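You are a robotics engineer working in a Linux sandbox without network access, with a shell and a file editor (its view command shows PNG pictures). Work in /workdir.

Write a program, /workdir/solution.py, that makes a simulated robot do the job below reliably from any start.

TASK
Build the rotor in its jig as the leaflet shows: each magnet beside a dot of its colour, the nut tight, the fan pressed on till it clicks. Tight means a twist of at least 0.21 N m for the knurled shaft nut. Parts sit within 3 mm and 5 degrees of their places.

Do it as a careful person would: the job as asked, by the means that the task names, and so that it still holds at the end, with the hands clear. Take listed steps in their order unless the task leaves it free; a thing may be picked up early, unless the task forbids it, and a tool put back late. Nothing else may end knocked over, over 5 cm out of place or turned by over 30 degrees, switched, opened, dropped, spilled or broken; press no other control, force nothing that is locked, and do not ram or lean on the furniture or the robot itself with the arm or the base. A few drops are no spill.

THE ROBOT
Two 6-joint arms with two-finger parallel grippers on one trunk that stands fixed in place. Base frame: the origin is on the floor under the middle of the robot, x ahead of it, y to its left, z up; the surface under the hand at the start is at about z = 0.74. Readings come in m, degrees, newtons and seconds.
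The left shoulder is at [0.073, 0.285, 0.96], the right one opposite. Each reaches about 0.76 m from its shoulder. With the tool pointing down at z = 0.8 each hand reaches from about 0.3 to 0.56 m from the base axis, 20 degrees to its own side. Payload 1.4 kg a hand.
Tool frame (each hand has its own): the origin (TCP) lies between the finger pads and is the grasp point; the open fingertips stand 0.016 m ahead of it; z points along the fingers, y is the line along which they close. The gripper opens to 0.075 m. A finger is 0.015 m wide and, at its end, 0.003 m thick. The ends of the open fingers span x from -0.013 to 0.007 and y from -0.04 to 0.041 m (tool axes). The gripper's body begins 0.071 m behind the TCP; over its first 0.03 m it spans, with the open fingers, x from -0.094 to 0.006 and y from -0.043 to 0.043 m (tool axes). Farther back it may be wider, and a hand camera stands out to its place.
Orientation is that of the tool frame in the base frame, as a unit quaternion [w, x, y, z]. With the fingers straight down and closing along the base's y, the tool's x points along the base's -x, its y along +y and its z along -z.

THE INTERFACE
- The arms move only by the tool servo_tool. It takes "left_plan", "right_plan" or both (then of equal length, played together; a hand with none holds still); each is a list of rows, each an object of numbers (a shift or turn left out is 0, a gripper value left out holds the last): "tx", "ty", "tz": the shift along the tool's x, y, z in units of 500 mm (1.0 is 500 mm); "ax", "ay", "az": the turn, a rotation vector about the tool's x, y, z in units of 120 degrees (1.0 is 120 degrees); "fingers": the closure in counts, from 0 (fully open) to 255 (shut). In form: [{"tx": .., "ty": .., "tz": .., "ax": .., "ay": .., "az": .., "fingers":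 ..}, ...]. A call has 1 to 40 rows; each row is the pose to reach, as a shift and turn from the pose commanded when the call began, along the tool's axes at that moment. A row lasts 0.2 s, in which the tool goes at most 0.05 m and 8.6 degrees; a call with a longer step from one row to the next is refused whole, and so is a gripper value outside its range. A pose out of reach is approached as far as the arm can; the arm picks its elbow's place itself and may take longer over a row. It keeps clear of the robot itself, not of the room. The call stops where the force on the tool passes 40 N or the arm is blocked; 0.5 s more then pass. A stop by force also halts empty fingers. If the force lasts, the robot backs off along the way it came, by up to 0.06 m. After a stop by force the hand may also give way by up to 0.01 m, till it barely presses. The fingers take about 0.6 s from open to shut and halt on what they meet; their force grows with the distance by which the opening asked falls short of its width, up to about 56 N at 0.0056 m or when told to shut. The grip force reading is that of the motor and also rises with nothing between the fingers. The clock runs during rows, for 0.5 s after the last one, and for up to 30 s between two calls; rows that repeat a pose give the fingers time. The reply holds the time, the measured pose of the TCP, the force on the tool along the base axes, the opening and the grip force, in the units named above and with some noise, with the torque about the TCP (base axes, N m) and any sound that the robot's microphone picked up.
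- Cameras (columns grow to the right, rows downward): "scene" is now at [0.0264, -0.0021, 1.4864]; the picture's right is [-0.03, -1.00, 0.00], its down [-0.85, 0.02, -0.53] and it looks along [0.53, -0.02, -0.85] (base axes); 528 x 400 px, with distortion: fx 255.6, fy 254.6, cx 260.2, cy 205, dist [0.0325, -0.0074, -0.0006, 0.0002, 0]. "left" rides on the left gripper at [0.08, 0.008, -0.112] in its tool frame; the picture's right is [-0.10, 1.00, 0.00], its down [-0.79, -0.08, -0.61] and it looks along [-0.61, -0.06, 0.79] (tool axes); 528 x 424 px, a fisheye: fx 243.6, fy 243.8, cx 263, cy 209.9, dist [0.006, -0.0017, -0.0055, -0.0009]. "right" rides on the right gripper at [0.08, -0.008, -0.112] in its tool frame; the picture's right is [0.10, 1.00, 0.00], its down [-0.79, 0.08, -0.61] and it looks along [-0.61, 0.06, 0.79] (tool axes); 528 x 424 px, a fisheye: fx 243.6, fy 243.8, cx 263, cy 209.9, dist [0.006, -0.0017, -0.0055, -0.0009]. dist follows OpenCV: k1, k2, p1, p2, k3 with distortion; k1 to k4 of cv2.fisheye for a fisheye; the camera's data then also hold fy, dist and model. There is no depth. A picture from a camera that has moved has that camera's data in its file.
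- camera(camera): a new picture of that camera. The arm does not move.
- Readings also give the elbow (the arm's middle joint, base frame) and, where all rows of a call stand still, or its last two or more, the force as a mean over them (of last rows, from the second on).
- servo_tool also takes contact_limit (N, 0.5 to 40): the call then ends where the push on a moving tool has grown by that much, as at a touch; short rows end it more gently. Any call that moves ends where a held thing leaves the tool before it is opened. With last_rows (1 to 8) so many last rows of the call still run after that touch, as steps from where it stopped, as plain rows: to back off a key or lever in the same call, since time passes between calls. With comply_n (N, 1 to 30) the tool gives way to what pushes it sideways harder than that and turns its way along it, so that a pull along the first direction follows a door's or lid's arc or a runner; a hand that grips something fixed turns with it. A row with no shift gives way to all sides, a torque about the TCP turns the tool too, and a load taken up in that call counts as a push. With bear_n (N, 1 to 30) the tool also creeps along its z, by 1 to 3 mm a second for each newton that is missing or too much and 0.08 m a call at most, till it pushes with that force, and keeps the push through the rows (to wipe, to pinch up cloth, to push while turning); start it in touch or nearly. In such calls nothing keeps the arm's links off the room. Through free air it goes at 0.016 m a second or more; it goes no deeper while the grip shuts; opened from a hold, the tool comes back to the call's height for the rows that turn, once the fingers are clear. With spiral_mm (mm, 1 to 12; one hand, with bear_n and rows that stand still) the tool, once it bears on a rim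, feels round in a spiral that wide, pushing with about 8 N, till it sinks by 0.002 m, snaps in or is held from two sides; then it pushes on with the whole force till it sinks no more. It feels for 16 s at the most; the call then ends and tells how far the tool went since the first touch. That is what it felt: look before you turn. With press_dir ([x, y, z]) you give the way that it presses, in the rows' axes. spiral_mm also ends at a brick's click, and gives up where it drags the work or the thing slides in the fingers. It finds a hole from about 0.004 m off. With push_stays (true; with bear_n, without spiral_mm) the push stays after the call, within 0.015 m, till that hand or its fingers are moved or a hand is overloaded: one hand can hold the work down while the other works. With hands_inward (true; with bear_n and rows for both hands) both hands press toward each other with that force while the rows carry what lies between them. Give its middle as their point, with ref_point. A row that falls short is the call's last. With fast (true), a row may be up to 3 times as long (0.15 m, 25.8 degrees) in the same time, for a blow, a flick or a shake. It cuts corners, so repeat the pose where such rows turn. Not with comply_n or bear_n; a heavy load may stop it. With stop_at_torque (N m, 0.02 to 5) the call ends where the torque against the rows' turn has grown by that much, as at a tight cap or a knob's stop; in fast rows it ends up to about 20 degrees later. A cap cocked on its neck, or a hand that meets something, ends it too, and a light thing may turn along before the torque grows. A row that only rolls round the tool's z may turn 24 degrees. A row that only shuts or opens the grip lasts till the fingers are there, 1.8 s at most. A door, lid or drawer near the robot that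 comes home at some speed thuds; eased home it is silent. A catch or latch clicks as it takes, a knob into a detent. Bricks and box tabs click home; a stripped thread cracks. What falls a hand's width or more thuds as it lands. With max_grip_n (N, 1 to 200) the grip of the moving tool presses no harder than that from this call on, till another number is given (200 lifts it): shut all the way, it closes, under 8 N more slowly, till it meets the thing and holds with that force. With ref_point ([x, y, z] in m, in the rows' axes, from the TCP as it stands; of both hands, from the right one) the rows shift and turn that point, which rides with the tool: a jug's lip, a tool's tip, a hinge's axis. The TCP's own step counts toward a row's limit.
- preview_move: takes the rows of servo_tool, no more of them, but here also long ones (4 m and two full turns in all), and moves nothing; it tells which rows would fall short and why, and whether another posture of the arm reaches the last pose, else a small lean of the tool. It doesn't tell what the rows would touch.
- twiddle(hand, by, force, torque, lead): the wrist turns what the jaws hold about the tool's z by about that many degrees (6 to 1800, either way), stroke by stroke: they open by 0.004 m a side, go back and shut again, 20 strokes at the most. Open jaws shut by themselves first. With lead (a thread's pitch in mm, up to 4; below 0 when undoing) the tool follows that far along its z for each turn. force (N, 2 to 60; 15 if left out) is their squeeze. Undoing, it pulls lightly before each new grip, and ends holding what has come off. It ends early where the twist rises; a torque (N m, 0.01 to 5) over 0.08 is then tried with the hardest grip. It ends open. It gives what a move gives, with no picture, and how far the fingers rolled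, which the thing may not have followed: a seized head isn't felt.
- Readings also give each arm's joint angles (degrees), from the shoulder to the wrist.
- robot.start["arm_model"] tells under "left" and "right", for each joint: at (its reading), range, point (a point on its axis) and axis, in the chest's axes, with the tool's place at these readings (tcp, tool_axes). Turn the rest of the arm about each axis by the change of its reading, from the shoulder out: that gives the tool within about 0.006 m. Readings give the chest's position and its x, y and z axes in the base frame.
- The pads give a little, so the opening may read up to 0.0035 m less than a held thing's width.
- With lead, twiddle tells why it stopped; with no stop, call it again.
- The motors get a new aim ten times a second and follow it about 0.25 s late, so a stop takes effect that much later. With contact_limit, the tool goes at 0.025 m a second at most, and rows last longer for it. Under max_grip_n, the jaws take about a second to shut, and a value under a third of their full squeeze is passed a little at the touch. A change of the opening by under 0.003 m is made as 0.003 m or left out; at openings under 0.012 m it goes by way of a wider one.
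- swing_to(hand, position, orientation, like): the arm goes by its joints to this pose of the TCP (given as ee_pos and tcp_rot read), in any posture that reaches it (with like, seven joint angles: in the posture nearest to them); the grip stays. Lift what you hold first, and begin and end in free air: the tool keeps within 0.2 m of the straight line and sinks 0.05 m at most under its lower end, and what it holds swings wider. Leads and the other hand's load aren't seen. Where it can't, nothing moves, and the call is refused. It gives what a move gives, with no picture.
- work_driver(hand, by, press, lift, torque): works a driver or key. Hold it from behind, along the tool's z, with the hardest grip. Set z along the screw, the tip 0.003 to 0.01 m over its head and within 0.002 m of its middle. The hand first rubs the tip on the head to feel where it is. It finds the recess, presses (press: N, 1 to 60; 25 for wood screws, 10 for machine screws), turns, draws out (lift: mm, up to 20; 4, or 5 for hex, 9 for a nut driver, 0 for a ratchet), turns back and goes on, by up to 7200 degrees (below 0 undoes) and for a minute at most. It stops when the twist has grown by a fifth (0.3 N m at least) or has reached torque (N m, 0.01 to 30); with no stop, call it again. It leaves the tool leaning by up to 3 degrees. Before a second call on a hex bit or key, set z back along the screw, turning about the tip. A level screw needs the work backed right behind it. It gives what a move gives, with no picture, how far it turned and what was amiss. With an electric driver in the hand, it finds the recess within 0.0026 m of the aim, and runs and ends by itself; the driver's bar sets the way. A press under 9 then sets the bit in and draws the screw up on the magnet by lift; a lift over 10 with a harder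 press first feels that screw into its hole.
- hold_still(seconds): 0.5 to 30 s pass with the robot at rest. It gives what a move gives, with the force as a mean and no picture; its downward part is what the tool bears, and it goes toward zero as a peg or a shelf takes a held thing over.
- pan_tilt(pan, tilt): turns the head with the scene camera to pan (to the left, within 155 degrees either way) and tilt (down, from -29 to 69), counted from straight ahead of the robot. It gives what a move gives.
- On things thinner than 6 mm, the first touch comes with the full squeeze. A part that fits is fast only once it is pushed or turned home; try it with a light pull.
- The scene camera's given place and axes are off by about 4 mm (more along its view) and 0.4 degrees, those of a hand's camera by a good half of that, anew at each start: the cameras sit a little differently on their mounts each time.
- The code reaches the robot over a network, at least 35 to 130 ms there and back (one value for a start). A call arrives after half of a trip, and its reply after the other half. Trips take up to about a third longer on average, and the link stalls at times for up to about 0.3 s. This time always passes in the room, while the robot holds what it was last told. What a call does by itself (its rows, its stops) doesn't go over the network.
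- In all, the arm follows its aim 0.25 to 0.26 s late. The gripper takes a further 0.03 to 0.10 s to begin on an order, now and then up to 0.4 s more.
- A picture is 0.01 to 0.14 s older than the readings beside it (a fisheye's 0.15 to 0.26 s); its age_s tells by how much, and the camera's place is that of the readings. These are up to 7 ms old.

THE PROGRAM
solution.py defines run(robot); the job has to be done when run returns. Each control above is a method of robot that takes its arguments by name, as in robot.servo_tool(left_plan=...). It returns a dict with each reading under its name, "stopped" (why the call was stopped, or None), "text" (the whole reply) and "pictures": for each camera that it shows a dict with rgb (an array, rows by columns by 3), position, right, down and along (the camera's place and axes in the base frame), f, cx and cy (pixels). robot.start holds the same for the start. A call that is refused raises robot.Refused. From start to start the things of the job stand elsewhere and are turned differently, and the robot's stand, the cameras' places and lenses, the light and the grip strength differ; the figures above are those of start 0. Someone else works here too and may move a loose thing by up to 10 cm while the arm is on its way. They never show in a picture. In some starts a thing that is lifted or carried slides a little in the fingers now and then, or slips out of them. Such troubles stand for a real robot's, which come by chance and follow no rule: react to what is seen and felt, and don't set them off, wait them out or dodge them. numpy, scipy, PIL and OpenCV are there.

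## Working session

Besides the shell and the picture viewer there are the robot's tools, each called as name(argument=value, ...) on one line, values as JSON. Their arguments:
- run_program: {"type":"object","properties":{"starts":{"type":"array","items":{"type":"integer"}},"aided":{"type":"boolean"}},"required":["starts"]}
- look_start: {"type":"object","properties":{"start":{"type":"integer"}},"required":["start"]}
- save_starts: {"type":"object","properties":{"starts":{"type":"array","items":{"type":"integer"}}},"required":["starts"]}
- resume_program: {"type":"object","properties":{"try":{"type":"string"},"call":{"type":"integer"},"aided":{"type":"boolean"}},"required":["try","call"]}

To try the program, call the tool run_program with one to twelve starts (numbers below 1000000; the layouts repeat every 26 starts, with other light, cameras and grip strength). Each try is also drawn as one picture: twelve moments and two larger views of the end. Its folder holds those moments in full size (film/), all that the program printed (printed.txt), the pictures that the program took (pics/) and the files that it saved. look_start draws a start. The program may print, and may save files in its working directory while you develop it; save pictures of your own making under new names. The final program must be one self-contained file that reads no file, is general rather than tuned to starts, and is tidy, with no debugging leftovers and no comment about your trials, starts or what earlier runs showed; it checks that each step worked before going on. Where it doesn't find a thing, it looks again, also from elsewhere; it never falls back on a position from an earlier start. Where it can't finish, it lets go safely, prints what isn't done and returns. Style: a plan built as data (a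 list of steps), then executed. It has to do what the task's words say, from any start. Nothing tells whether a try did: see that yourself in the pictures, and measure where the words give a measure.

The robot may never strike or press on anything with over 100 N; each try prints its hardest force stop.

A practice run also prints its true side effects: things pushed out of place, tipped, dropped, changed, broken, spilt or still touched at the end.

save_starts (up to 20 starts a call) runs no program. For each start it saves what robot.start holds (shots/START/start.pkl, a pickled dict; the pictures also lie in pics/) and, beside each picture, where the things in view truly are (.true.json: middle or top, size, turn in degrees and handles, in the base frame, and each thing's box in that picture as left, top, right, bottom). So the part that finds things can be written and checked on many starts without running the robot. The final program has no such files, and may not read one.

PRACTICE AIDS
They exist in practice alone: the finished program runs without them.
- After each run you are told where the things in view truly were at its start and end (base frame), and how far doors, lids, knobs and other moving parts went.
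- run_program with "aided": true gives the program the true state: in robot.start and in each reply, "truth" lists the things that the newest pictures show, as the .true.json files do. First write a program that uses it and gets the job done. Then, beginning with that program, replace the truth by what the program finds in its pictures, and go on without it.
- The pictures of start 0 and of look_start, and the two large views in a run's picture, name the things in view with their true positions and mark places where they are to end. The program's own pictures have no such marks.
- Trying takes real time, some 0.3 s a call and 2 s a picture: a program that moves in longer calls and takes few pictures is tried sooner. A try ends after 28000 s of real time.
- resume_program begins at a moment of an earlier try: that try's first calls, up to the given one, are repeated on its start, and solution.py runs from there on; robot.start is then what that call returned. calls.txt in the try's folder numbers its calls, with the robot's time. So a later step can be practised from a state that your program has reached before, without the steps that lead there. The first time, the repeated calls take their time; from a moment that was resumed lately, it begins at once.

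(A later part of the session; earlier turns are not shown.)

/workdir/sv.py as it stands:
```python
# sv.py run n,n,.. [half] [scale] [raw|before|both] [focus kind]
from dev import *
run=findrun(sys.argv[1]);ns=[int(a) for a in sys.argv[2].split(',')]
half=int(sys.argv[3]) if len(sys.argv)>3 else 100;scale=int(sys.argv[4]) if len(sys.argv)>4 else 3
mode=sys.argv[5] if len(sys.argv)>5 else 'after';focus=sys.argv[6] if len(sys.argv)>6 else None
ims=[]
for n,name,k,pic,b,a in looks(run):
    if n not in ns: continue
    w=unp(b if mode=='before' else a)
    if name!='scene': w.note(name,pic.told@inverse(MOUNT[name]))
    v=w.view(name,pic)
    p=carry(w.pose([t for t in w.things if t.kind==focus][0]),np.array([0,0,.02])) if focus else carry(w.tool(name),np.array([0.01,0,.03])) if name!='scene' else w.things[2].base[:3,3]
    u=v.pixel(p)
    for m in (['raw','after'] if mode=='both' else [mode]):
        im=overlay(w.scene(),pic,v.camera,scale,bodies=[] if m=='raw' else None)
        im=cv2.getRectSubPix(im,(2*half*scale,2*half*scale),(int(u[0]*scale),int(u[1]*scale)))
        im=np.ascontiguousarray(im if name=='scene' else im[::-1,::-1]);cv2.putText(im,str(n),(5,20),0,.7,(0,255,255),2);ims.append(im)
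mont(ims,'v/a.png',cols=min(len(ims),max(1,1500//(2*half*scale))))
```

```bash
cd /workdir && grep -n "====\|!!" runs/031_start0/trace.txt && awk '/==== step 11/,0' runs/031_start0/trace.txt | grep -v "servo_tool . 200" | tail -90 | cut -c1-220
```

```text
1:==== step 0 find the jig and the parts call 0 t 0.0 real 16:13:00
8:==== step 1 set the shaft into the jig call 19 t 33.0 real 16:13:29
33:==== step 2 slide the core onto the shaft call 55 t 89.3 real 16:14:17
71:==== step 3 put a magnet into slot 1 call 103 t 153.0 real 16:15:40
97:==== step 4 put a magnet into slot 2 call 134 t 191.0 real 16:16:33
107:!! put a magnet into slot 2: the blue isn't where it was
137:==== step 5 put a magnet into slot 3 call 179 t 246.9 real 16:17:43
175:==== step 6 put a magnet into slot 4 call 226 t 307.4 real 16:19:07
185:!! put a magnet into slot 4: the blue isn't where it was
229:==== step 7 put a magnet into slot 5 call 294 t 388.7 real 16:20:55
255:==== step 8 put a magnet into slot 6 call 324 t 427.5 real 16:21:49
263:!! put a magnet into slot 6: the blue isn't where it was
297:==== step 9 lay the end ring on call 378 t 502.8 real 16:23:24
326:==== step 10 set the nut on call 415 t 547.4 real 16:24:24
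351:==== step 11 screw the nut tight call 452 t 591.6 real 16:25:15
467:!! screw the nut tight: stopped in row 4 (right hand): the held thing left the tool; the commanded pose is now the measured one
487:!! screw the nut tight: stopped in row 4 (right hand): the held thing left the tool; the commanded pose is now the measured one
507:!! screw the nut tight: stopped in row 5 (right hand): the held thing left the tool; the commanded pose is now the measured one
522:!! screw the nut tight: stopped in row 4 (right hand): the held thing left the tool; the commanded pose is now the measured one
547:!! screw the nut tight: stopped in row 5 (right hand): the held thing left the tool; the commanded pose is now the measured one
552:!! NOT DONE screw the nut tight
 #530 look r [-0.2  0.3  0. ] ho100 ji62 st96 nu63 ro51
 #530 settle 0 [ 0.2 -0.8 -0.3] bias [ 1.2 -0.3  0.1]
   stroke [0.06] nut z 103.0 TRUE (536 -100 103) tilt 0 yaw -64
 #535 look r [-0.1  0.5  0.2] ho100 ji67 st96 nu62 ro48
 #536 settle 1 [0.9 0.4 0.3] bias [ 1.5 -0.2  0.2]
   stroke [0.02] nut z 102.7 TRUE (535 -100 102) tilt 0 yaw 193
 #541 look r [-0.1  0.4  0.1] ho100 ji63 st96 nu62 ro45
 #541 settle 0 [ 0.4 -0.7  0.1] bias [ 1.5 -0.2  0.2]
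   stroke [0.04] nut z 102.4 TRUE (536 -100 102) tilt 0 yaw 89
 #546 look r [-0.1  0.4  0.2] ho100 ji60 st96 nu59 ro47
 #547 settle 1 [ 0.5 -0.2 -0. ] bias [ 1.6 -0.3  0.2]
   stroke [0.07] nut z 102.1 TRUE (535 -100 102) tilt 0 yaw -15
 #552 look r [-0.   0.4 -0.2] ho100 ji61 st96 nu60 ro51
 #552 settle 0 [-0.3 -0.9 -0.7] bias [ 1.6 -0.3  0.2]
   stroke [0.07] nut z 101.8 TRUE (535 -100 101) tilt 0 yaw 242
 #557 look r [-0.2  0.5 -0.1] ho100 ji62 st96 nu68 ro48
 #558 settle 1 [0.  0.9 0.3] bias [1.6 0.  0.3]
   stroke [0.06] nut z 101.5 TRUE (535 -100 101) tilt 0 yaw 139
 #563 look r [-0.2  0.5  0.1] ho100 ji64 st100 nu70 ro51
 #563 settle 0 [ 0.9 -0.8 -0.1] bias [1.6 0.  0.3]
   stroke [0.05] nut z 101.2 TRUE (535 -100 101) tilt 0 yaw 35
 #568 look r [-0.2  0.2 -0.1] ho100 ji66 st100 nu78 ro52
 #568 settle 0 [ 0.2 -0.8 -0.4] bias [1.6 0.  0.3]
   stroke [0.06] nut z 101.0 TRUE (535 -100 100) tilt 0 yaw -68
 #573 look r [-0.1  0.  -0.3] ho100 ji62 st100 nu88 ro57
 #573 settle 0 [ 0.3 -0.3 -0.5] bias [1.6 0.  0.3]
   stroke [0.27] nut z 100.7 TRUE (535 -100 100) tilt 0 yaw 190
 #578 look r [-0.3  0.3  0. ] ho100 ji64 st100 nu89 ro55
 #578 settle 0 [ 0.4 -0.6 -0.8] bias [1.6 0.  0.3]
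 #583 servo_tool r  F [2.4, 1.1, 1.3] M [-0.01, -0.01, -0.02] w 0.0 g 43.2 ['stopped in row 4 (right hand): the held thing left the tool; the commanded pose is now the measured one']
!! screw the nut tight: stopped in row 4 (right hand): the held thing left the tool; the commanded pose is now the measured one
 #589 look r [-0.8  0.4 -0.6] ho100 ji76 st91 fa92 nu81 ro65
rests nut True (-0.1 0.1 100.1) tilt -0.1,-0.0 yaw -0.0 TRUE (535 -100 100) tilt 0 yaw 177
 #592 look r [-0.   0.   0.3] ho100 ji68 st97 nu81 ro57
 #594 look r [ 1.  -2.1  0.1] ho100 ji67 st96 nu85 ro49
 #597 settle 3 [0.5 0.3 0.5] bias [0.5 0.3 0.4]
 #598 look r [ 0.  -0.5 -1. ] ho100 ji59 st96 nu79 ro53
   stroke [0.04 0.01 0.01 0.05] nut z 100.2 TRUE (535 -100 100) tilt 0 yaw 177
 #604 look r [-0.1  0.2  0. ] ho100 ji62 st96 nu88 ro53
 #604 settle 0 [ 0.1 -1.2  0.1] bias [0.5 0.3 0.4]
   stroke [0.54 0.43 0.54 0.43] nut z 100.1 TRUE (536 -100 100) tilt 0 yaw 161
 #612 look r [-0.1  0.5  0.1] ho100 ji64 st96 nu88 ro54
 #612 settle 0 [-0.1 -0.9 -0.2] bias [0.5 0.3 0.4]
 #617 servo_tool r  F [2.4, 1.5, 1.6] M [0.01, 0.02, 0.02] w 0.0 g 43.0 ['stopped in row 4 (right hand): the held thing left the tool; the commanded pose is now the measured one']
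!! screw the nut tight: stopped in row 4 (right hand): the held thing left the tool; the commanded pose is now the measured one
 #623 look r [-0.8  0.2 -0.6] ho100 ji76 st95 fa100 nu81 ro66
rests nut True (-0.2 0.3 100.1) tilt -0.2,0.0 yaw -0.0 TRUE (535 -100 100) tilt 0 yaw 176
 #626 look r [0.  0.  0.4] ho100 ji66 st100 nu85 ro56
 #628 look r [ 0.8 -2.2 -0.2] ho100 ji60 st96 nu85 ro50
 #629 settle 1 [-0.5 -0.1 -0.5] bias [0.2 0.2 0.1]
 #630 look r [-0.2 -0.3 -0.8] ho100 ji60 st96 nu81 ro54
   stroke [0.03 0.05 0.03 0.05] nut z 100.3 TRUE (535 -100 100) tilt 0 yaw 176
 #636 look r [-0.2  0.4  0.1] ho97 ji65 st96 nu88 ro53
 #636 settle 0 [ 0.5 -0.7  0.4] bias [0.2 0.2 0.1]
   stroke [0.5  0.55 0.57 0.42] nut z 100.1 TRUE (536 -100 100) tilt 0 yaw 160
 #644 look r [-0.3  0.3 -0. ] ho100 ji62 st96 nu86 ro52
 #644 settle 0 [ 0.8 -0.9  0.2] bias [0.2 0.2 0.1]
 #649 servo_tool r  F [1.7, 0.7, 1.4] M [-0.01, 0.02, -0.03] w 0.0 g 43.4 ['stopped in row 5 (right hand): the held thing left the tool; the commanded pose is now the measured one']
!! screw the nut tight: stopped in row 5 (right hand): the held thing left the tool; the commanded pose is now the measured one
 #655 look r [-0.7  0.2 -0.3] ho100 ji74 st92 fa96 nu79 ro61
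rests nut True (-0.1 0.2 100.1) tilt -0.0,0.0 yaw 0.0 TRUE (535 -100 100) tilt 0 yaw 175
 #658 look r [ 0.1 -0.   0.1] ho100 ji66 st97 nu77 ro55
 #660 look r [ 0.9 -2.2  0. ] ho100 ji62 st92 nu80 ro54
 #663 settle 3 [ 0.1  0.8 -0.2] bias [0.1 0.2 0.1]
 #664 look r [-0.5  0.6 -0.4] ho97 ji56 st96 nu86 ro57
   stroke [0.05 0.04 0.04 0.02] nut z 100.2 TRUE (535 -100 100) tilt 0 yaw 175
 #670 look r [-0.1  0.3  0.1] ho100 ji62 st96 nu85 ro55
 #670 settle 0 [ 0.1 -1.3  0.1] bias [0.1 0.2 0.1]
 #675 servo_tool r  F [3.2, 1.3, 2.3] M [-0.03, 0.06, -0.06] w 0.0 g 43.7 ['stopped in row 4 (right hand): the held thing left the tool; the commanded pose is now the measured one']
!! screw the nut tight: stopped in row 4 (right hand): the held thing left the tool; the commanded pose is now the measured one
 #681 look r [-0.7  0.2 -0.8] ho100 ji78 st95 fa96 nu75 ro64
rests nut True (-0.0 0.2 100.2) tilt -0.1,-0.0 yaw -0.0 TRUE (535 -100 100) tilt 0 yaw 175
 #684 look r [0.1 0.3 0.6] ho100 ji72 st97 nu80 ro55
 #686 look r [ 0.8 -2.2 -0.3] ho100 ji63 st96 nu86 ro56
 #687 settle 1 [-0.1  0.2 -0.8] bias [ 0.1  0.2 -0.2]
 #688 look r [ 0.1 -0.5  0. ] ho100 ji67 st96 nu88 ro53
   stroke [ 0.05 -0.01  0.04  0.04] nut z 100.1 TRUE (535 -100 100) tilt 0 yaw 175
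 #694 look r [0.2 0.1 0.1] ho100 ji66 st96 nu84 ro55
 #694 settle 0 [-0.4 -1.2  0.4] bias [ 0.1  0.2 -0.2]
   stroke [0.46 0.42 0.5  0.42] nut z 100.1 TRUE (536 -100 100) tilt 0 yaw 159
 #702 look r [0.1 0.2 0.1] ho100 ji62 st96 nu85 ro55
 #702 settle 0 [-0.3 -0.8  0.2] bias [ 0.1  0.2 -0.2]
   stroke [0.51 0.55 0.53 0.47] nut z 100.0 TRUE (536 -100 100) tilt 0 yaw 158
 #710 look r [-0.1  0.5  0.1] ho100 ji62 st96 nu85 ro55
 #710 settle 0 [ 0.6 -0.8  0.3] bias [ 0.1  0.2 -0.2]
 #715 servo_tool r  F [2.7, 1.1, 1.5] M [0.02, 0.0, -0.03] w 0.0 g 43.3 ['stopped in row 5 (right hand): the held thing left the tool; the commanded pose is now the measured one']
!! screw the nut tight: stopped in row 5 (right hand): the held thing left the tool; the commanded pose is now the measured one
 #721 look r [-0.7  0.4 -0.6] ho100 ji76 st95 fa96 nu81 ro65
rests nut True (-0.1 0.2 100.1) tilt -0.1,0.0 yaw 0.0 TRUE (535 -100 100) tilt 0 yaw 173
!! NOT DONE screw the nut tight
```

```bash
cd /workdir && sed -n 1,190p runs/031_start0/trace.txt | cut -c1-200
```

```text
==== step 0 find the jig and the parts call 0 t 0.0 real 16:13:00
 #8 look s  ho100 ji80 st100 co80 sh92 ri83 nu100
 #10 look l [ 9.5 -1.9  1.4] co83 sh77
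 #12 look l [-0.1  3.5 -0.1] ho94 ji93 st100 co80 sh73 ri100
 #15 look r [ 9.  -1.4 -0.7] ho100 ji88 co88 ri95
 #17 look r [-3.5  1.   1.9] ho100 ji85 st90 fa95 co83 sh60 ri94 nu93
 #19 look r [-1.9 -1.7  2.7] ho100 ji71 st95 fa100 co80 sh61 ri95 nu88
==== step 1 set the shaft into the jig call 19 t 33.0 real 16:13:29
 #23 look l [-0.4  0.1  0.9] ji88 st100 co79 sh85
located shaft (428.5 201.0 0.0) tilt 0.0,0.0 yaw 24.0 TRUE (423 203 0) tilt 0 yaw 26 
way shaft 1.7 right cost 1.7 w12 pitch 42 direct
 #25 servo_tool r 200 F [0.9, -1.6, 1.3] M [0.0, 0.03, -0.05] w 35.9 g 0.1 []
 #28 look r [-0.2 -5.4 -4.6] st96 sh68
 #30 look r [ 2.6 -2.  -0.7] sh56
 #31 settle 1 [ 0.2  0.2 -0.9] bias [ 0.1  0.  -0.3]
 #32 look r [ 0.4 -0.9 -0.8] sh56
 #33 servo_tool r 45 F [-0.6, -2.1, -0.2] M [-0.03, 0.03, 0.05] w 10.9 g 39.3 []
attached shaft (429.8 200.0 0.1) tilt -0.3,-0.0 yaw 23.7 TRUE (423 203 0) tilt 0 yaw 26
 #38 look r [0.2 0.9 0.6] ji78 st94 fa100 sh58 ri92 nu90 held shaft [-1.1 -0.3 -0.1  0.1  0.2  0.2]
 #40 settle 2 [0.3 0.6 0.1] bias [0.5 0.4 0.3]
 #41 look r [ 0.6 -0.6 -0.3] ji77 st92 fa100 sh59 ri89 nu91 held shaft [-0.   0.   0.   0.  -0.1 -0. ]
 #43 settle 2 [0.6 0.4 0.9] bias [1.  0.5 1. ]
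 #45 look r [ 0.8 -0.9  0.6] ji76 st97 fa91 sh57 ri89 nu86 held shaft [-0.   0.   0.   0.1 -0.   0.1]
   feel 33.5 (0, 0, 0) -> [ 2.2  0.9 35.6] F [0.1, -0.2, 0.0] TRUE (535 -101 35) tilt 0 yaw 1
 #47 look r [ 0.1 -0.4 -0.1] ji77 st89 fa100 sh54 ri91 nu93 held shaft [-0.1 -0.   0.   0.  -0.   0. ]
   feel 28.5 (0, 0, 0) -> [ 2.   0.9 29. ] F [-0.2, -0.2, -0.3] TRUE (535 -100 29) tilt 0 yaw 1
 #49 look r [ 0.3 -0.2  0. ] ji72 st90 fa91 sh63 ri95 nu89 held shaft [-0.1  0.   0.   0.  -0.  -0. ]
   feel 20.0 (0, 0, 0) -> [ 1.9  0.7 20.8] F [-0.4, -0.4, -0.6] TRUE (535 -100 20) tilt 0 yaw 1
 #51 servo_tool r 200 F [-0.2, -0.6, 0.7] M [-0.06, 0.01, 0.01] w 35.9 g 0.1 []
 #53 servo_tool r 200 F [0.8, 1.0, -1.2] M [0.01, -0.01, 0.01] w 74.9 g 0.1 []
 #55 look r [ 0.9 -0.2  0.5] ho100 ji74 st91 fa100 co82 sh70 ri96 nu94
rests shaft True (0.6 0.0 17.7) tilt 0.2,0.3 yaw 0.8 TRUE (535 -100 17) tilt 0 yaw 1
==== step 2 slide the core onto the shaft call 55 t 89.3 real 16:14:17
 #57 look r [ 0.1 -0.4 -0.3] ji74 st100 co72 ro76
 #59 look r [ 1.8 -3.4 -1.9] co75
 #61 look r [-0.8  1.  -0.3] ho100 ji87 st100 co72 ri92 nu95 ro65
located core (345.6 38.1 0.1) tilt 0.0,0.0 yaw -12.0 TRUE (344 42 0) tilt 0 yaw -11 ['red', 'blue', 'red', 'blue', 'red', 'blue']
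way core 0.4 right cost 0.4 w56 pitch 33 direct
 #62 servo_tool r 200 F [-1.6, -0.6, -1.1] M [0.02, 0.04, 0.01] w 74.9 g 0.1 []
 #64 look r [-1.1 -2.2 -3. ] ho80 ji82 st83 co94 ri76 nu70 ro78
 #66 look r [ 0.2  0.5 -0.2] ho90 ji71 st76 co85 nu41 ro47
 #67 settle 1 [-0.2  0.1  0.3] bias [0.2 0.1 0.3]
 #68 look r [0.2 0.2 0.1] ho81 ji79 st80 co81 nu43 ro25
 #69 servo_tool r 50 F [-2.0, -2.2, 4.7] M [0.12, 0.07, 0.01] w 55.4 g 51.4 []
attached core (345.4 39.3 0.1) tilt 0.1,0.1 yaw -11.5 TRUE (344 42 0) tilt 0 yaw -11
 #74 look r [ 0.6 -1.2  0.4] ji73 st94 fa100 co80 ri95 nu91 ro76 held core [-0.6 -0.2 -0.2 -0.1 -0.   0.2]
 #78 settle 4 [ 0.  -0.4  1.1] bias [1.  0.5 1.2]
 #79 look r [-0.1  0.4 -0.2] ji77 st97 fa96 co80 ri92 nu94 ro79 held core [-0.2 -0.1  0.1 -0.   0.  -0. ]
 #80 settle 1 [ 0.1 -0.1  0.5] bias [1.  0.5 1.3]
 #82 look r [-0.4  0.6  0.8] ji75 st94 fa100 co78 ri97 nu94 ro80 held core [-0.2 -0.1  0.  -0.1  0.  -0.1]
   feel 125.5 (0, 0, 0) -> [ -0.8   1.1 127.1] F [-0.9, 0.4, -2.8] TRUE (536 -98 127) tilt 1 yaw 1
 #84 look r [-0.3  1.  -0.1] ji74 st95 fa100 co78 ri95 nu97 ro77 held core [-0.1 -0.1  0.   0.  -0.  -0. ]
   feel 120.5 (0, 0, 0) -> [ -0.9   1.4 121.2] F [-0.3, 0.1, -2.0] TRUE (536 -98 121) tilt 1 yaw 1
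 #86 look r [ 0.2 -0.3  0.1] ji77 st95 fa100 co78 ri94 nu97 ro73 held core [-0.1 -0.   0.  -0.   0.  -0. ]
   feel 111.2 (0, 0, 0) -> [ -0.3  -0.8 112.3] F [-0.5, 1.3, -3.4] TRUE (536 -100 112) tilt 1 yaw 1
 #88 look r [ 0.3 -0.6 -0.4] ji75 st97 fa100 co77 ri97 nu95 ro72 held core [-0.1 -0.  -0.  -0.   0.1 -0.1]
   feel 102.3 (0, 0, 0) -> [ -0.5  -1.  100.8] F [0.8, 0.6, -3.6] TRUE (536 -100 101) tilt 1 yaw 1
 #90 look r [ 0.6 -0.8  0.2] ji74 st95 fa96 co75 ri92 nu90 ro69 held core [-0.  -0.   0.   0.   0.  -0.1]
   feel 90.8 (0, 0, 0) -> [-0.6 -0.9 91.8] F [-0.3, -0.6, -3.1] TRUE (536 -100 92) tilt 1 yaw 1
 #92 look r [ 0.  -0.4  0.1] ji74 st93 fa100 co73 ri87 nu88 ro67 held core [-0.1 -0.  -0.  -0.   0.  -0. ]
   feel 81.8 (0, 0, 0) -> [-0.7 -0.3 82.9] F [-0.1, -1.0, -3.1] TRUE (536 -100 83) tilt 1 yaw 1
 #94 look r [0.2 0.4 0.1] ji72 st95 fa96 co74 ri88 nu93 ro64 held core [-0.1 -0.   0.  -0.   0.   0. ]
   feel 72.9 (0, 0, 0) -> [-0.7 -0.2 73.9] F [-0.4, 0.4, -2.2] TRUE (536 -99 74) tilt 1 yaw 1
 #96 look r [-0.   0.6  0.2] ji74 st97 fa96 co70 ri91 nu91 ro65 held core [ 0.  0.  0.  0. -0. -0.]
   feel 63.9 (0, 0, 0) -> [-0.7 -0.2 65. ] F [-0.6, -0.6, -3.4] TRUE (536 -99 65) tilt 1 yaw 1
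 #98 look r [-0.2 -0.1  0.2] ji72 st95 fa100 co66 ri92 nu93 ro46 held core [ 0.1  0.  -0.  -0.  -0.   0. ]
   feel 58.0 (0, 0, 0) -> [-1.2 -0.3 58.3] F [-2.2, -1.2, -3.2] TRUE (535 -100 58) tilt 1 yaw 1
 #100 servo_tool r 200 F [-0.4, -0.3, -0.4] M [-0.02, 0.03, 0.0] w 74.9 g 0.1 []
 #103 look r [-0.1  1.  -0. ] ho100 ji74 st95 fa96 co84 ri93 nu94 ro47
rests core True (-0.5 -0.2 54.2) tilt -0.3,-0.2 yaw 0.3 TRUE (535 -100 55) tilt 0 yaw 0
==== step 3 put a magnet into slot 1 call 103 t 153.0 real 16:15:40
 #105 look r [ 1.3 -0.6  1.3] ho100 ji85 st96 fa96 ri96 nu93 ro75
located holder (439.9 -213.0 -0.0) tilt 0.0,0.1 yaw -72.1 TRUE (439 -207 0) tilt 0 yaw 19 
magnets ['red', 'blue', 'red', 'blue', 'red', 'blue']
way red 3.3 right cost 3.3 w16 pitch 28 direct
 #106 servo_tool r 200 F [-3.6, -0.6, -0.3] M [0.02, 0.01, -0.01] w 28.5 g 0.1 []
 #108 look r [ 0.5  1.  -0.3] ho97 ji87 st78 fa96 ri89 nu94 ro50 re86 bl71 re66 bl88 re73 bl78
 #110 look r [ 1.3 -0.1  0.9] ho94 ji75 st41 fa96 ri80 nu84 ro38 re91 bl73 re85 bl70 re72 bl77
 #112 settle 2 [ 0.3  0.3 -0.6] bias [1.  0.6 0.4]
 #113 look r [ 0.5 -0.6  0.2] ho94 ji71 st44 fa88 ri77 nu90 ro41 re89 bl74 re88 bl50 re64 bl87
 #114 servo_tool r 50 F [-1.6, -0.8, 1.2] M [0.0, 0.01, -0.02] w 14.8 g 48.9 []
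attached red (462.9 -206.9 4.9) tilt -0.0,0.1 yaw 18.0 TRUE (464 -200 5) tilt 0 yaw 19
 #119 look r [-0.4  1.5  1.6] ho100 ji82 st97 fa92 ri88 nu91 ro80 bl76 re70 bl72 held red [ 0.1 -0.1 -0.1 -0.1 -0.1 -0. ]
 #120 settle 1 [-0.1  0.4 -0.3] bias [0.6 0.4 0.1]
 #121 look r [ 0.1 -0.3  0.2] ho100 ji78 st90 fa96 ri84 nu91 ro76 bl84 re81 bl72 held red [ 0.3 -0.  -0.   0.  -0.4 -0.1]
 #122 settle 1 [-0.3 -0.1 -0.3] bias [0.5 0.4 0. ]
 #124 look r [-0.3  0.1 -0.7] ho100 ji76 st93 fa100 ri82 nu94 ro68 bl75 re82 bl73 held red [-0.1 -0.1  0.1  0.   0.1  0. ]
   feel 83.0 (0, 0, 0) -> [-1.7 -0.1 79. ] F [0.8, 1.2, 0.5] TRUE (515 -100 79) tilt 1 yaw 1
 #126 look r [-0.   0.7  0.6] ho100 ji77 st91 fa100 ri82 nu88 ro69 bl80 re73 bl82 held red [-0.1 -0.   0.1 -0.   0.1  0.1]
   feel 78.0 (0, 0, 0) -> [-1.4 -0.3 78.3] F [-1.0, 0.3, 0.3] TRUE (515 -100 79) tilt 1 yaw 1
 #128 look r [ 0.1 -0.1  0.1] ho100 ji79 st95 fa100 ri76 nu94 ro65 bl76 re40 bl78 held red [-0. -0.  0. -0.  0. -0.]
   feel 70.0 (0, 0, 0) -> [-1.9 -0.4 68.6] F [-3.1, -0.9, 0.7] TRUE (515 -101 69) tilt 1 yaw 0
 #130 servo_tool r 200 F [-0.9, 0.3, -0.3] M [0.01, 0.0, 0.0] w 21.8 g 0.0 []
 #132 servo_tool r 200 F [2.3, 1.2, 0.2] M [-0.01, 0.0, 0.01] w 74.5 g 0.0 []
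 #134 look r [0.5 0.4 1.5] ho100 ji73 st92 fa96 ri93 nu94 ro76 bl46 bl73
stands out 0 0.0
==== step 4 put a magnet into slot 2 call 134 t 191.0 real 16:16:33
 #136 look r [ 0.7 -0.6 -0.3] ho100 ji83 st100 fa100 ri89 nu90 ro74
located holder (440.5 -212.6 -0.1) tilt 0.1,0.2 yaw -72.0 TRUE (440 -207 0) tilt 0 yaw 19 
magnets ['red', 'blue', 'red', 'blue', 'blue']
way blue 3.4 right cost 3.4 w16 pitch 28 direct
 #137 servo_tool r 200 F [3.4, 1.0, 0.2] M [0.02, -0.01, -0.05] w 28.1 g 0.0 []
 #139 look r [ 0.1  0.2 -0. ] ho97 ji84 st78 fa92 ri100 nu83 ro44 re88 bl82 re64 bl80 bl61
 #141 look r [ 0.8 -0.2  0.9] ho93 ji77 st83 fa89 ri96 nu95 ro39 re93 bl91 re66 bl61 bl52
 #142 settle 1 [0.5 0.2 0.4] bias [0.4 0.3 0.2]
 #143 look r [0.2 0.2 0.2] ho90 ji76 st77 fa100 ri90 nu90 ro46 re70 bl92 re75 bl61 bl40
!! put a magnet into slot 2: the blue isn't where it was
 #144 servo_tool r 200 F [-0.1, -0.6, 0.2] M [0.01, -0.01, 0.07] w 39.8 g 0.0 []
 #146 servo_tool r 200 F [0.1, -0.5, -2.5] M [0.01, -0.04, -0.02] w 74.9 g 0.1 []
 #148 look r [0.2 1.6 1.4] ho100 ji67 st96 fa96 ri92 nu94 ro74 bl80 bl100
stands out 1 None
 #150 look r [ 0.9 -0.8  0. ] ho100 ji83 st100 fa100 ri87 nu90 ro74
located holder (440.4 -212.3 -0.1) tilt 0.1,0.3 yaw -72.3 TRUE (440 -207 0) tilt 0 yaw 19 
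magnets ['red', 'blue', 'red', 'blue', 'blue']
way blue 3.4 right cost 3.4 w16 pitch 28 direct
 #151 servo_tool r 200 F [3.1, 0.7, 0.7] M [-0.03, -0.01, 0.01] w 27.7 g 0.0 []
 #153 look r [-0.3  0.3  0. ] ho97 ji81 st90 fa92 ri100 nu90 ro42 re92 bl78 re72 bl90 bl73
 #155 look r [0.6 0.1 0.6] ho92 ji76 st83 fa89 ri93 nu95 ro39 re82 bl94 re66 bl65 bl45
 #157 settle 2 [-0.  -0.  -0.3] bias [0.4 0.3 0.3]
 #158 look r [-0.1  0.2 -0.6] ho89 ji75 st77 fa92 ri90 nu73 ro47 re74 bl92 re75 bl65 bl46
 #159 servo_tool r 50 F [0.0, 0.3, 0.9] M [0.0, 0.01, 0.01] w 14.8 g 48.2 []
attached blue (477.2 -249.1 5.0) tilt 0.1,0.3 yaw 18.5 TRUE (478 -244 5) tilt 0 yaw 18
 #163 look r [ 0.8 -0.4  0.8] ho100 ji55 st84 ri96 nu80 ro73 bl38 bl74 held blue [ 0.3  0.1  0.8  0.1 -0.2  0. ]
 #165 settle 2 [-0.6 -0.2 -0.2] bias [0.4 0.3 0. ]
 #166 look r [-0.3  0.4  0.1] ho100 ji59 st90 ri92 nu83 ro69 bl42 bl80 held blue [-0.1 -0.2 -0.  -0.1  0.  -0. ]
 #167 settle 1 [-0.3 -0.1 -0.8] bias [ 0.3  0.2 -0.2]
 #169 look r [-0.2  0.2  0.5] ho100 ji61 ri97 nu75 ro66 re80 bl37 bl75 held blue [-0.1 -0.1 -0.1  0.2 -0.1 -0.2]
   feel 83.0 (0, 0, 0) -> [-0.4  0.3 83.5] F [-0.5, -0.3, 0.1] TRUE (525 -117 83) tilt 0 yaw 61
 #171 look r [ 0.5 -1.2  0.1] ho100 ji55 ri96 nu84 ro64 re80 bl33 bl75 held blue [-0.  -0.1 -0.3  0.2 -0.1 -0.1]
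   feel 78.0 (0, 0, 0) -> [-0.5 -0.4 77.4] F [-0.6, -0.7, 1.0] TRUE (525 -118 77) tilt 0 yaw 60
 #173 look r [ 0.  -0.6  0.1] ho100 ji59 ri90 nu80 ro59 re81 bl34 bl45 held blue [-0.  -0.1 -0.2  0.  -0.1  0. ]
   feel 70.0 (0, 0, 0) -> [-0.5  0.2 69.2] F [-0.8, -0.3, 0.8] TRUE (525 -117 69) tilt 1 yaw 61
 #175 servo_tool r 200 F [-2.7, 0.0, 0.6] M [0.01, -0.03, -0.01] w 21.8 g 0.0 []
 #177 servo_tool r 200 F [2.7, 0.6, 0.0] M [0.03, -0.01, 0.0] w 74.9 g 0.1 []
 #179 look r [ 0.6 -0.4  0.8] ho100 ji72 st96 fa100 ri95 nu94 ro68 bl66
stands out 1 0.0
==== step 5 put a magnet into slot 3 call 179 t 246.9 real 16:17:43
 #181 look r [ 0.1  0.1 -0. ] ho100 ji78 st96 fa96 ri92 nu93 ro79
located holder (440.6 -212.3 -0.1) tilt 0.0,0.3 yaw -72.1 TRUE (440 -207 0) tilt 0 yaw 19 
magnets ['red', 'blue', 'red', 'blue']
way red 4.5 right cost 4.5 w5 pitch 38 direct
 #182 servo_tool r 200 F [1.7, 1.5, 0.2] M [-0.01, -0.02, 0.05] w 19.1 g 0.0 []
 #184 look r [-0.8 -1.1 -0.6] ho98 ji67 fa100 ri81 nu94 ro80 re65 bl72 re62 bl88
 #186 look r [0.4 1.2 0.2] ho98 ji51 fa92 ri97 nu86 re71 bl75 re65 bl89
 #188 settle 2 [ 0.8 -0.7 -0. ] bias [ 0.3 -0.4 -0.4]
 #189 look r [0.1 0.2 0. ] ho98 ji41 fa92 ri100 nu84 re67 bl70 re62 bl92
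 #190 servo_tool r 50 F [-2.4, -0.3, 2.2] M [0.03, -0.03, -0.01] w 3.9 g 52.1 []
attached red (430.4 -264.8 5.2) tilt 0.4,0.6 yaw 19.0 TRUE (431 -260 5) tilt 1 yaw 20
 #195 look r [ 0.8 -1.4  1. ] ji78 st97 fa94 ri94 nu86 ro64 re89 held red [ 0.1  0.   0.5 -0.1 -0.1 -0.1]
 #199 settle 4 [-0.4  0.1  0.2] bias [1.1 0.5 0.9]
 #200 look r [-0.1  0.3 -0.4] ji81 st96 fa100 ri91 nu91 ro60 re73 held red [-0.   0.1  0.1  0.1  0.   0. ]
 #201 settle 1 [0.5 0.2 0.6] bias [1.2 0.6 1.1]
 #203 look r [0.2 0.8 1.2] ji79 st96 fa88 ri94 nu76 ro54 re57 held red [-0.   0.   0.2  0.1  0.  -0.1]
   feel 83.0 (0, 0, 0) -> [ 0.3 -3.1 87.9] F [-0.9, -0.1, 3.6] TRUE (550 -116 87) tilt 0 yaw 121
 #205 look r [-0.7  1.  -0.9] ji80 st94 fa94 ri91 nu80 ro65 re82 held red [-0.  -0.2  0.1 -0.2 -0.  -0.2]
 #206 settle 1 [-0.2  0.4 -0.4] bias [1.2 0.7 0.9]
 #207 look r [-0.3  0.6 -0.4] ji77 st90 fa100 ri90 nu91 ro65 re85 held red [-0.   0.   0.1  0.   0.   0.1]
 #208 settle 1 [-0.1 -0.2 -0.2] bias [1.1 0.7 0.9]
 #210 look r [ 0.8 -0.5  1.5] ji82 st100 fa88 ri89 nu93 ro59 re82 held red [-0.  -0.1  0.1 -0.1  0.  -0.4]
   feel 83.0 (0, 0, 0) -> [-0.3 -5.  88. ] F [-0.7, -0.3, 4.9] TRUE (552 -115 87) tilt 1 yaw 121
 #212 look r [-0.3  0.5 -0.2] ji78 st94 fa100 ri87 nu85 ro62 re90 held red [-0.1 -0.1  0.  -0.1  0.1 -0.1]
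 #213 settle 1 [0.3 0.  0.2] bias [1.1 0.7 0.9]
 #214 look r [-0.4  0.1 -0.9] ji84 st100 fa100 ri93 nu91 ro59 re89 held red [-0.   0.   0.1  0.1  0.  -0. ]
 #214 settle 0 [ 0.  -0.6  1.1] bias [1.1 0.7 0.9]
 #216 look r [ 0.5 -0.5  1.1] ji84 st96 fa94 ri88 nu87 ro58 re75 held red [-0.1 -0.   0.   0.1  0.1 -0.1]
   feel 83.0 (-1.3, 0, 0) -> [ 0.3  1.1 83.6] F [-0.6, -0.3, 1.1] TRUE (546 -117 82) tilt 0 yaw 122
 #218 look r [ 0.5 -0.9 -0.1] ji83 st91 fa94 ri93 nu87 ro53 re72 held red [-0.1  0.   0.   0.1  0.1  0.2]
   feel 78.0 (-1.3, 0, 0) -> [ 0.1  1.3 77.7] F [-1.0, -0.9, 1.5] TRUE (546 -117 76) tilt 1 yaw 122
 #220 look r [ 0.2 -0.5 -0. ] ji82 st90 fa100 ri95 nu85 ro56 re81 held red [-0.  -0.1  0.   0.   0.   0.2]
   feel 70.0 (0, 0, 0) -> [-0.2  1.1 70. ] F [-0.3, -0.6, 1.1] TRUE (547 -118 69) tilt 1 yaw 121
 #222 servo_tool r 200 F [0.6, -0.4, 0.4] M [-0.01, 0.02, -0.03] w 12.1 g 0.1 []
 #224 servo_tool r 200 F [0.1, -0.2, -1.0] M [0.0, 0.02, -0.06] w 74.9 g 0.1 []
 #226 look r [1.  0.4 0.7] ho98 ji71 st96 fa92 ri96 nu91 ro62
stands out 2 0.0
==== step 6 put a magnet into slot 4 call 226 t 307.4 real 16:19:07
 #228 look r [ 0.1 -0.2  0. ] ho99 ji78 st100 fa100 ri89 nu93 ro68
located holder (439.6 -212.8 -0.1) tilt 0.1,0.3 yaw -72.8 TRUE (439 -208 0) tilt 0 yaw 18 
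magnets ['red', 'blue', 'blue']
way blue 3.3 right cost 3.3 w16 pitch 30 direct
 #229 servo_tool r 200 F [3.0, 0.9, -0.7] M [0.03, -0.03, 0.03] w 28.1 g 0.0 []
 #231 look r [-0.7 -0.1 -0.6] ho97 ji75 st50 fa87 ri89 nu93 ro39 re78 bl80 bl76
 #233 look r [0.4 0.4 0.4] ho94 ji70 st15 fa84 ri100 nu75 ro30 re81 bl88 bl60
 #235 settle 2 [ 0.6  0.8 -0.2] bias [1.2 0.7 0.5]
 #236 look r [-0.2  0.4 -0.3] ho93 ji68 st12 fa92 ri95 nu89 ro28 re84 bl88 bl44
!! put a magnet into slot 4: the blue isn't where it was
 #237 servo_tool r 200 F [0.1, -0.5, 0.3] M [0.01, 0.03, 0.05] w 40.2 g 0.2 []
 #239 servo_tool r 200 F [0.8, 0.6, -2.1] M [0.01, -0.01, 0.01] w 74.9 g 0.0 []
 #241 look r [ 1.1 -1.4  0.4] ho100 ji70 st92 fa100 ri96 nu94 ro58
stands out 3 None
 #243 look r [0.2 0.5 0.3] ho98 ji83 st96 fa96 ri89 nu87 ro67
```

```bash
cd /workdir && python3 sv.py 031_start0 143,166,203 60 4 both && sed -n 190,350p runs/031_start0/trace.txt | cut -c1-180 | grep -v "servo_tool\|settle"
```

```text
 #243 look r [0.2 0.5 0.3] ho98 ji83 st96 fa96 ri89 nu87 ro67
located holder (439.7 -212.9 -0.1) tilt 0.1,0.3 yaw -72.7 TRUE (439 -208 0) tilt 0 yaw 18 
magnets ['red', 'blue', 'blue']
way blue 3.3 right cost 3.3 w16 pitch 30 direct
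 #246 look r [-0.7 -0.5 -0.7] ho100 ji79 st64 fa91 ri97 nu90 ro39 re75 bl73 bl67
 #248 look r [0.5 0.2 0.5] ho93 ji71 st23 fa92 ri88 nu91 ro25 re79 bl80 bl56
 #250 look r [ 0.3 -0.1 -0. ] ho94 ji63 st12 fa84 ri95 nu86 ro35 re76 bl90 bl55
attached blue (448.6 -161.4 4.6) tilt -0.1,0.7 yaw 17.4 TRUE (448 -155 5) tilt 0 yaw 18
 #256 look r [ 0.8 -0.3  0.2] ji72 st95 fa100 ri84 nu97 ro58 bl64 held blue [-0.2 -0.1 -0.9 -0.   0.  -0. ]
 #261 look r [ 0.4  0.1 -0.1] ji69 st95 fa100 ri92 nu97 ro60 bl80 held blue [-0.1  0.   0.1 -0.   0.   0. ]
 #264 look r [-0.   1.   0.5] ji73 st93 fa96 ri84 nu94 ro57 bl60 held blue [ 0.  -0.   0.  -0.1 -0.   0. ]
   feel 83.0 (0, 0, 0) -> [-0.1  0.4 84.8] F [-0.1, -1.0, 2.1] TRUE (557 -99 86) tilt 0 yaw 1
 #266 look r [-0.2  0.8  1.4] ji71 st91 fa100 ri85 nu94 ro58 bl65 held blue [ 0.1 -0.   0.2 -0.1 -0.   0.1]
   feel 78.0 (0, 0, 0) -> [-0.   0.3 84.7] F [-4.1, -1.9, 7.4] TRUE (557 -99 85) tilt 0 yaw 1
 #268 look r [-0.2  0.9 -0.4] ji72 st95 fa92 ri88 nu89 ro65 bl73 held blue [-0.2  0.   0.   0.   0.2  0.1]
 #270 look r [-0.3  0.4 -1.5] ji72 st95 fa96 ri90 nu94 ro66 bl64 held blue [-0.  -0.   0.  -0.   0.   0.1]
 #274 look r [ 0.6 -0.3  1.3] ji68 st91 fa92 ri90 nu92 ro59 bl76 held blue [ 0.2 -0.   0.2 -0.1 -0.2  0.2]
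   feel 83.0 (0, 0, 0) -> [ 2.  -0.2 86.2] F [-2.2, -1.1, 2.6] TRUE (559 -100 87) tilt 1 yaw 1
 #276 look r [0.1 0.2 0.2] ji70 st95 fa100 ri92 nu94 ro61 bl77 held blue [-0.3  0.1 -0.1 -0.   0.1  0.3]
 #278 look r [ 0.  -0.6 -1.2] ho100 ji76 st93 fa92 ri88 nu94 ro63 bl58 held blue [ 0.2 -0.   0.1  0.  -0.2  0.2]
 #284 look r [ 1.  -1.1  0.9] ho100 ji71 st93 fa96 ri86 nu89 ro58 bl78 held blue [ 0.1 -0.   0.1 -0.1 -0.   0.1]
   feel 83.0 (-1.3, 0, 0) -> [-0.3 -0.6 85.3] F [-0.9, -0.2, 0.0] TRUE (556 -100 86) tilt 1 yaw 0
 #286 look r [ 0.  -0.2  0.3] ho100 ji72 st93 fa92 ri92 nu97 ro62 held blue [ 0.1 -0.1  0.2 -0.1 -0.   0.2]
   feel 78.0 (-1.3, 0, 0) -> [-0.7 -0.3 79. ] F [0.0, -0.3, 0.9] TRUE (556 -100 79) tilt 1 yaw 0
 #288 look r [0.1 0.2 0. ] ho100 ji73 st96 fa92 ri86 nu95 ro62 held blue [ 0.1 -0.   0.1 -0.  -0.   0.1]
   feel 70.0 (0, 0, 0) -> [-0.6 -0.1 69.7] F [0.0, 0.0, 0.2] TRUE (556 -100 70) tilt 1 yaw 0
 #294 look r [-0.3  1.4  1. ] ho100 ji71 st88 fa96 ri93 nu94 ro60
stands out 3 0.0
==== step 7 put a magnet into slot 5 call 294 t 388.7 real 16:20:55
 #296 look r [0.3 0.  0.3] ho100 ji84 st100 fa100 ri91 nu87 ro69
located holder (439.9 -212.8 -0.2) tilt 0.1,0.3 yaw -73.0 TRUE (440 -208 0) tilt 0 yaw 18 
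magnets ['red', 'blue']
way red 3.9 right cost 3.9 w16 pitch 30 direct
 #299 look r [-0.2 -1.  -0.4] ho94 ji85 st75 fa95 ri83 nu96 ro36 re73 bl78
 #301 look r [-0.2  0.4  0.1] ho95 ji71 fa91 nu81 ro30 re63 bl54
 #303 look r [-0.1  0.3 -0. ] ho95 ji69 fa82 nu81 ro39 re73 bl51
attached red (402.3 -173.4 4.7) tilt 0.0,0.1 yaw 17.1 TRUE (403 -169 5) tilt 0 yaw 17
 #309 look r [-0.1  0.5 -0.7] ji49 st92 ri88 ro52 re75 held red [ 0.  -0.2  0.3 -0.1 -0.  -0. ]
 #311 look r [0.4 0.2 0.8] ji57 st92 ri79 ro56 re95 held red [ 0.  -0.2 -0.  -0.2 -0.1 -0. ]
 #314 look r [ 0.1 -0.3  0.2] ji59 st88 ri83 ro56 re70 held red [-0.   0.  -0.1 -0.  -0.1 -0. ]
   feel 83.0 (0, 0, 0) -> [-0.5  0.1 83.4] F [-1.3, 0.9, 1.8] TRUE (545 -81 84) tilt 0 yaw 62
 #316 look r [ 0.4 -1.3  0.2] ji53 st95 ri78 ro56 re57 held red [-0.   0.  -0.  -0.  -0.  -0.1]
   feel 78.0 (0, 0, 0) -> [-1.   0.1 78.5] F [-1.6, -0.4, 1.0] TRUE (545 -82 79) tilt 1 yaw 62
 #318 look r [ 0.4 -1.  -0.2] ho86 ji48 st91 ri86 ro55 held red [-0.  0. -0. -0. -0. -0.]
   feel 70.0 (0, 0, 0) -> [-1.   0.1 69.2] F [2.0, -0.1, 0.7] TRUE (545 -82 69) tilt 0 yaw 62
 #324 look r [ 0.3 -0.   0.2] ho100 ji69 st96 fa100 ri95 nu94 ro60
stands out 4 0.0
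==== step 8 put a magnet into slot 6 call 324 t 427.5 real 16:21:49
 #326 look r [0.5 0.3 0.5] ho100 ji78 st96 fa96 ri90 nu90 ro75
located holder (440.4 -212.1 -0.1) tilt 0.1,0.3 yaw -73.7 TRUE (440 -206 0) tilt 0 yaw 17 
magnets ['blue']
way blue 5.7 right cost 5.7 w5 pitch 35 direct
 #329 look r [-0.1 -1.1 -0.9] ho97 ji82 fa95 ri75 nu94 ro50 bl70
 #331 look r [0.1 1.2 0.3] ho96 ji67 fa92 ri94 nu78 ro60 bl38
!! put a magnet into slot 6: the blue isn't where it was
 #336 look r [-0.3  0.5  1.1] ho100 ji75 st96 fa96 ri95 nu91 ro56
stands out 5 None
 #338 look r [0.4 0.2 0.2] ho100 ji83 st100 fa100 ri96 nu93 ro68
located holder (440.4 -211.9 -0.2) tilt 0.1,0.4 yaw -73.8 TRUE (440 -206 0) tilt 0 yaw 17 
magnets ['blue']
way blue 5.7 right cost 5.7 w5 pitch 35 direct
 #341 look r [ 0.4 -0.8 -0.9] ho95 ji80 fa95 ri88 nu91 ro51 bl61
 #343 look r [-0.4  0.6  0.1] ho97 ji60 fa88 ri95 nu100 ro51 bl50
 #349 look r [0.4 0.1 0.2] ho97 ji63 fa96 ri88 nu92 ro57 bl45
attached blue (417.8 -218.6 4.9) tilt -0.5,0.2 yaw 14.9 TRUE (418 -214 5) tilt 1 yaw 16
 #355 look r [ 0.1 -0.9  0.9] ji78 st100 fa100 ri93 nu92 ro63 bl83 held blue [-0.3 -0.2 -0.4 -0.1  0.1 -0.1]
 #360 look r [-0.5  0.8 -0.8] ji76 st95 ri89 nu92 ro61 bl76 held blue [-0.1  0.   0.2  0.   0.  -0. ]
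 #363 look r [0.1 0.9 1. ] ji76 st95 ri94 nu86 ro42 bl53 held blue [-0.   0.1  0.3  0.1  0.  -0.2]
   feel 83.0 (0, 0, 0) -> [ 1.  -4.3 86.5] F [0.2, -0.3, 5.4] TRUE (529 -79 87) tilt 0 yaw 122
 #365 look r [-0.6 -0.  -1.4] ji76 st95 fa90 ri88 nu95 ro62 bl82 held blue [0.  0.  0.2 0.1 0.  0. ]
 #368 look r [0.3 0.  1.3] ji76 st97 fa100 ri89 nu86 ro58 bl71 held blue [-0.1 -0.   0.1  0.   0.  -0.1]
   feel 83.0 (0, 0, 0) -> [-0.1  1.2 83.3] F [0.6, 0.4, 1.6] TRUE (525 -82 83) tilt 1 yaw 122
 #370 look r [ 0.3 -0.6 -0.4] ji75 st90 fa90 ri96 nu90 ro58 bl68 held blue [-0.   0.   0.1  0.1  0.  -0. ]
   feel 78.0 (0, 0, 0) -> [-0.1  0.9 76.8] F [-3.3, -1.5, 0.9] TRUE (526 -82 76) tilt 1 yaw 122
 #372 look r [ 0.1 -0.2  0.3] ji74 st97 fa90 ri93 nu91 ro57 bl72 held blue [ 0.  -0.   0.   0.   0.   0.1]
   feel 70.0 (0, 0, 0) -> [-0.1  1.3 68.7] F [-2.2, -0.4, 0.0] TRUE (526 -82 68) tilt 2 yaw 122
 #378 look r [-0.5  1.3  1.6] ho63 ji69 st92 fa96 ri93 nu88 ro58
stands out 5 0.0
==== step 9 lay the end ring on call 378 t 502.8 real 16:23:24
 #382 look r [ 0.4 -1.7  0.8] ho98 ji78 st96 fa96 ri93 nu86 ro58
located ring (615.7 -161.4 -0.3) tilt 0.1,0.2 yaw 0.2 TRUE (614 -154 0) tilt 0 yaw -25 
way ring 2.8 right cost 2.8 w28 pitch 33 direct
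 #385 look r [-0.9  1.8 -1.1] ji43 fa97 ri92 nu76 ro29
 #387 look r [ 1.2 -2.2  0.8] ji35 st84 fa100 ri91 nu66 ro33
 #389 look r [ 0.2 -0.3  0.1] ji31 st85 fa100 ri85 nu70 ro26
attached ring (615.7 -161.3 -0.2) tilt 0.1,0.3 yaw 0.2 TRUE (614 -154 0) tilt 0 yaw -25
 #395 look r [-0.7  1.9  0.7] ji76 st97 fa92 ri63 nu94 ro51 held ring [-0.3 -0.  -0.1  0.1 -0.3  0. ]
 #398 look r [ 0.  -0.2  0. ] ji75 st97 fa100 ri60 nu97 ro59 held ring [ 0.  -0.   0.  -0.  -0.1  0. ]
 #401 look r [ 0.1 -0.3 -0.1] ji77 st97 fa100 ri66 nu100 ro59 held ring [-0.1  0.   0.  -0.  -0.1 -0. ]
   feel 125.5 (0, 0, 0) -> [  0.2  -0.1 124.1] F [-2.5, -1.2, -1.0] TRUE (535 -100 124) tilt 1 yaw -41
 #403 look r [0.3 0.5 0.4] ji81 st97 fa96 ri70 nu97 ro55 held ring [-0.  0.  0. -0. -0. -0.]
   feel 120.5 (0, 0, 0) -> [ -0.1  -0.3 118.7] F [1.1, -0.6, -1.0] TRUE (534 -101 117) tilt 1 yaw -41
 #405 look r [-0.2  0.2 -0.1] ji79 st90 fa96 ri65 nu100 ro51 held ring [-0.  -0.   0.  -0.1 -0.   0. ]
   feel 108.7 (0, 0, 0) -> [ -0.6  -0.8 107.6] F [-0.9, -0.1, 0.4] TRUE (534 -101 107) tilt 1 yaw -41
 #407 look r [-0.  -0.2 -0.1] ji75 st93 fa100 ri60 nu92 ro55 held ring [-0.  -0.   0.  -0.1  0.   0. ]
   feel 97.6 (0, 0, 0) -> [-0.3 -0.6 97.2] F [-0.1, 0.2, 1.3] TRUE (534 -101 97) tilt 1 yaw -41
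 #409 look r [-0. -0. -0.] ji77 st96 fa96 ri50 nu95 ro45 held ring [-0.1 -0.   0.  -0.  -0.   0. ]
   feel 88.0 (0, 0, 0) -> [-0.1 -0.2 87.7] F [0.1, 0.0, 0.0] TRUE (535 -100 87) tilt 1 yaw -41
 #415 look r [-0.3 -0.5 -0.2] ho100 ji75 st95 fa100 ri77 nu91 ro60
rests ring True (-0.0 0.2 87.0) tilt 0.3,-0.1 yaw -0.0 TRUE (535 -100 87) tilt 0 yaw -41
==== step 10 set the nut on call 415 t 547.4 real 16:24:24
 #419 look r [ 0.1  0.3 -0.3] ho100 ji80 st92 fa100 nu91 ro59
located nut (589.6 -232.5 -0.3) tilt 0.4,-0.1 yaw -0.1 TRUE (589 -225 0) tilt 0 yaw 157 
way nut 0.4 right cost 0.4 w28 pitch 33 direct
 #422 look r [-0.   0.4 -0.7] ho100 ji66 fa92 nu78 ro47
 #424 look r [0.4 2.5 0.4] ho100 ji30 fa100 nu69 ro24
 #430 look r [0.1 0.7 0.1] ho100 ji75 fa100 nu80 ro28
attached nut (590.0 -231.9 -0.3) tilt 0.4,-0.3 yaw -0.1 TRUE (589 -225 0) tilt 0 yaw 156
 #436 look r [ 0.5 -1.3  0.7] ji76 st97 fa100 nu82 ro60 held nut [-0.3 -0.1 -0.  -0.  -0.1 -0. ]
 #439 look r [-0.3  1.   0.1] ji76 st97 fa100 nu77 ro63 held nut [-0.1 -0.   0.1 -0.1  0.   0. ]
 #442 look r [-0.4  0.7  0.1] ji75 st97 fa100 nu77 ro60 held nut [-0.1 -0.1  0.1 -0.1 -0.   0. ]
   feel 125.5 (0, 0, 0) -> [  0.2   0.8 124.9] F [1.1, 0.3, 0.8] TRUE (534 -100 125) tilt 0 yaw 201
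 #444 look r [-0.3  0.2  0. ] ji76 st100 fa100 nu70 ro59 held nut [-0.1 -0.   0.  -0.1  0.   0. ]
   feel 120.5 (0, 0, 0) -> [ -0.    0.2 119.9] F [0.2, 0.7, 0.6] TRUE (534 -100 120) tilt 0 yaw 201
 #446 look r [0.1 0.1 0.1] ji74 st97 fa95 nu67 ro52 held nut [-0. -0. -0. -0.  0. -0.]
   feel 110.0 (0, 0, 0) -> [  0.6  -0.3 110.2] F [-0.1, 0.0, 1.0] TRUE (535 -100 110) tilt 1 yaw 201
 #452 look r [ 0.5 -1.4  0.3] ho100 ji75 st100 fa92 nu79 ro56
rests nut True (0.1 -0.3 107.3) tilt -0.2,-0.1 yaw 0.0 TRUE (535 -100 107) tilt 0 yaw 201
```

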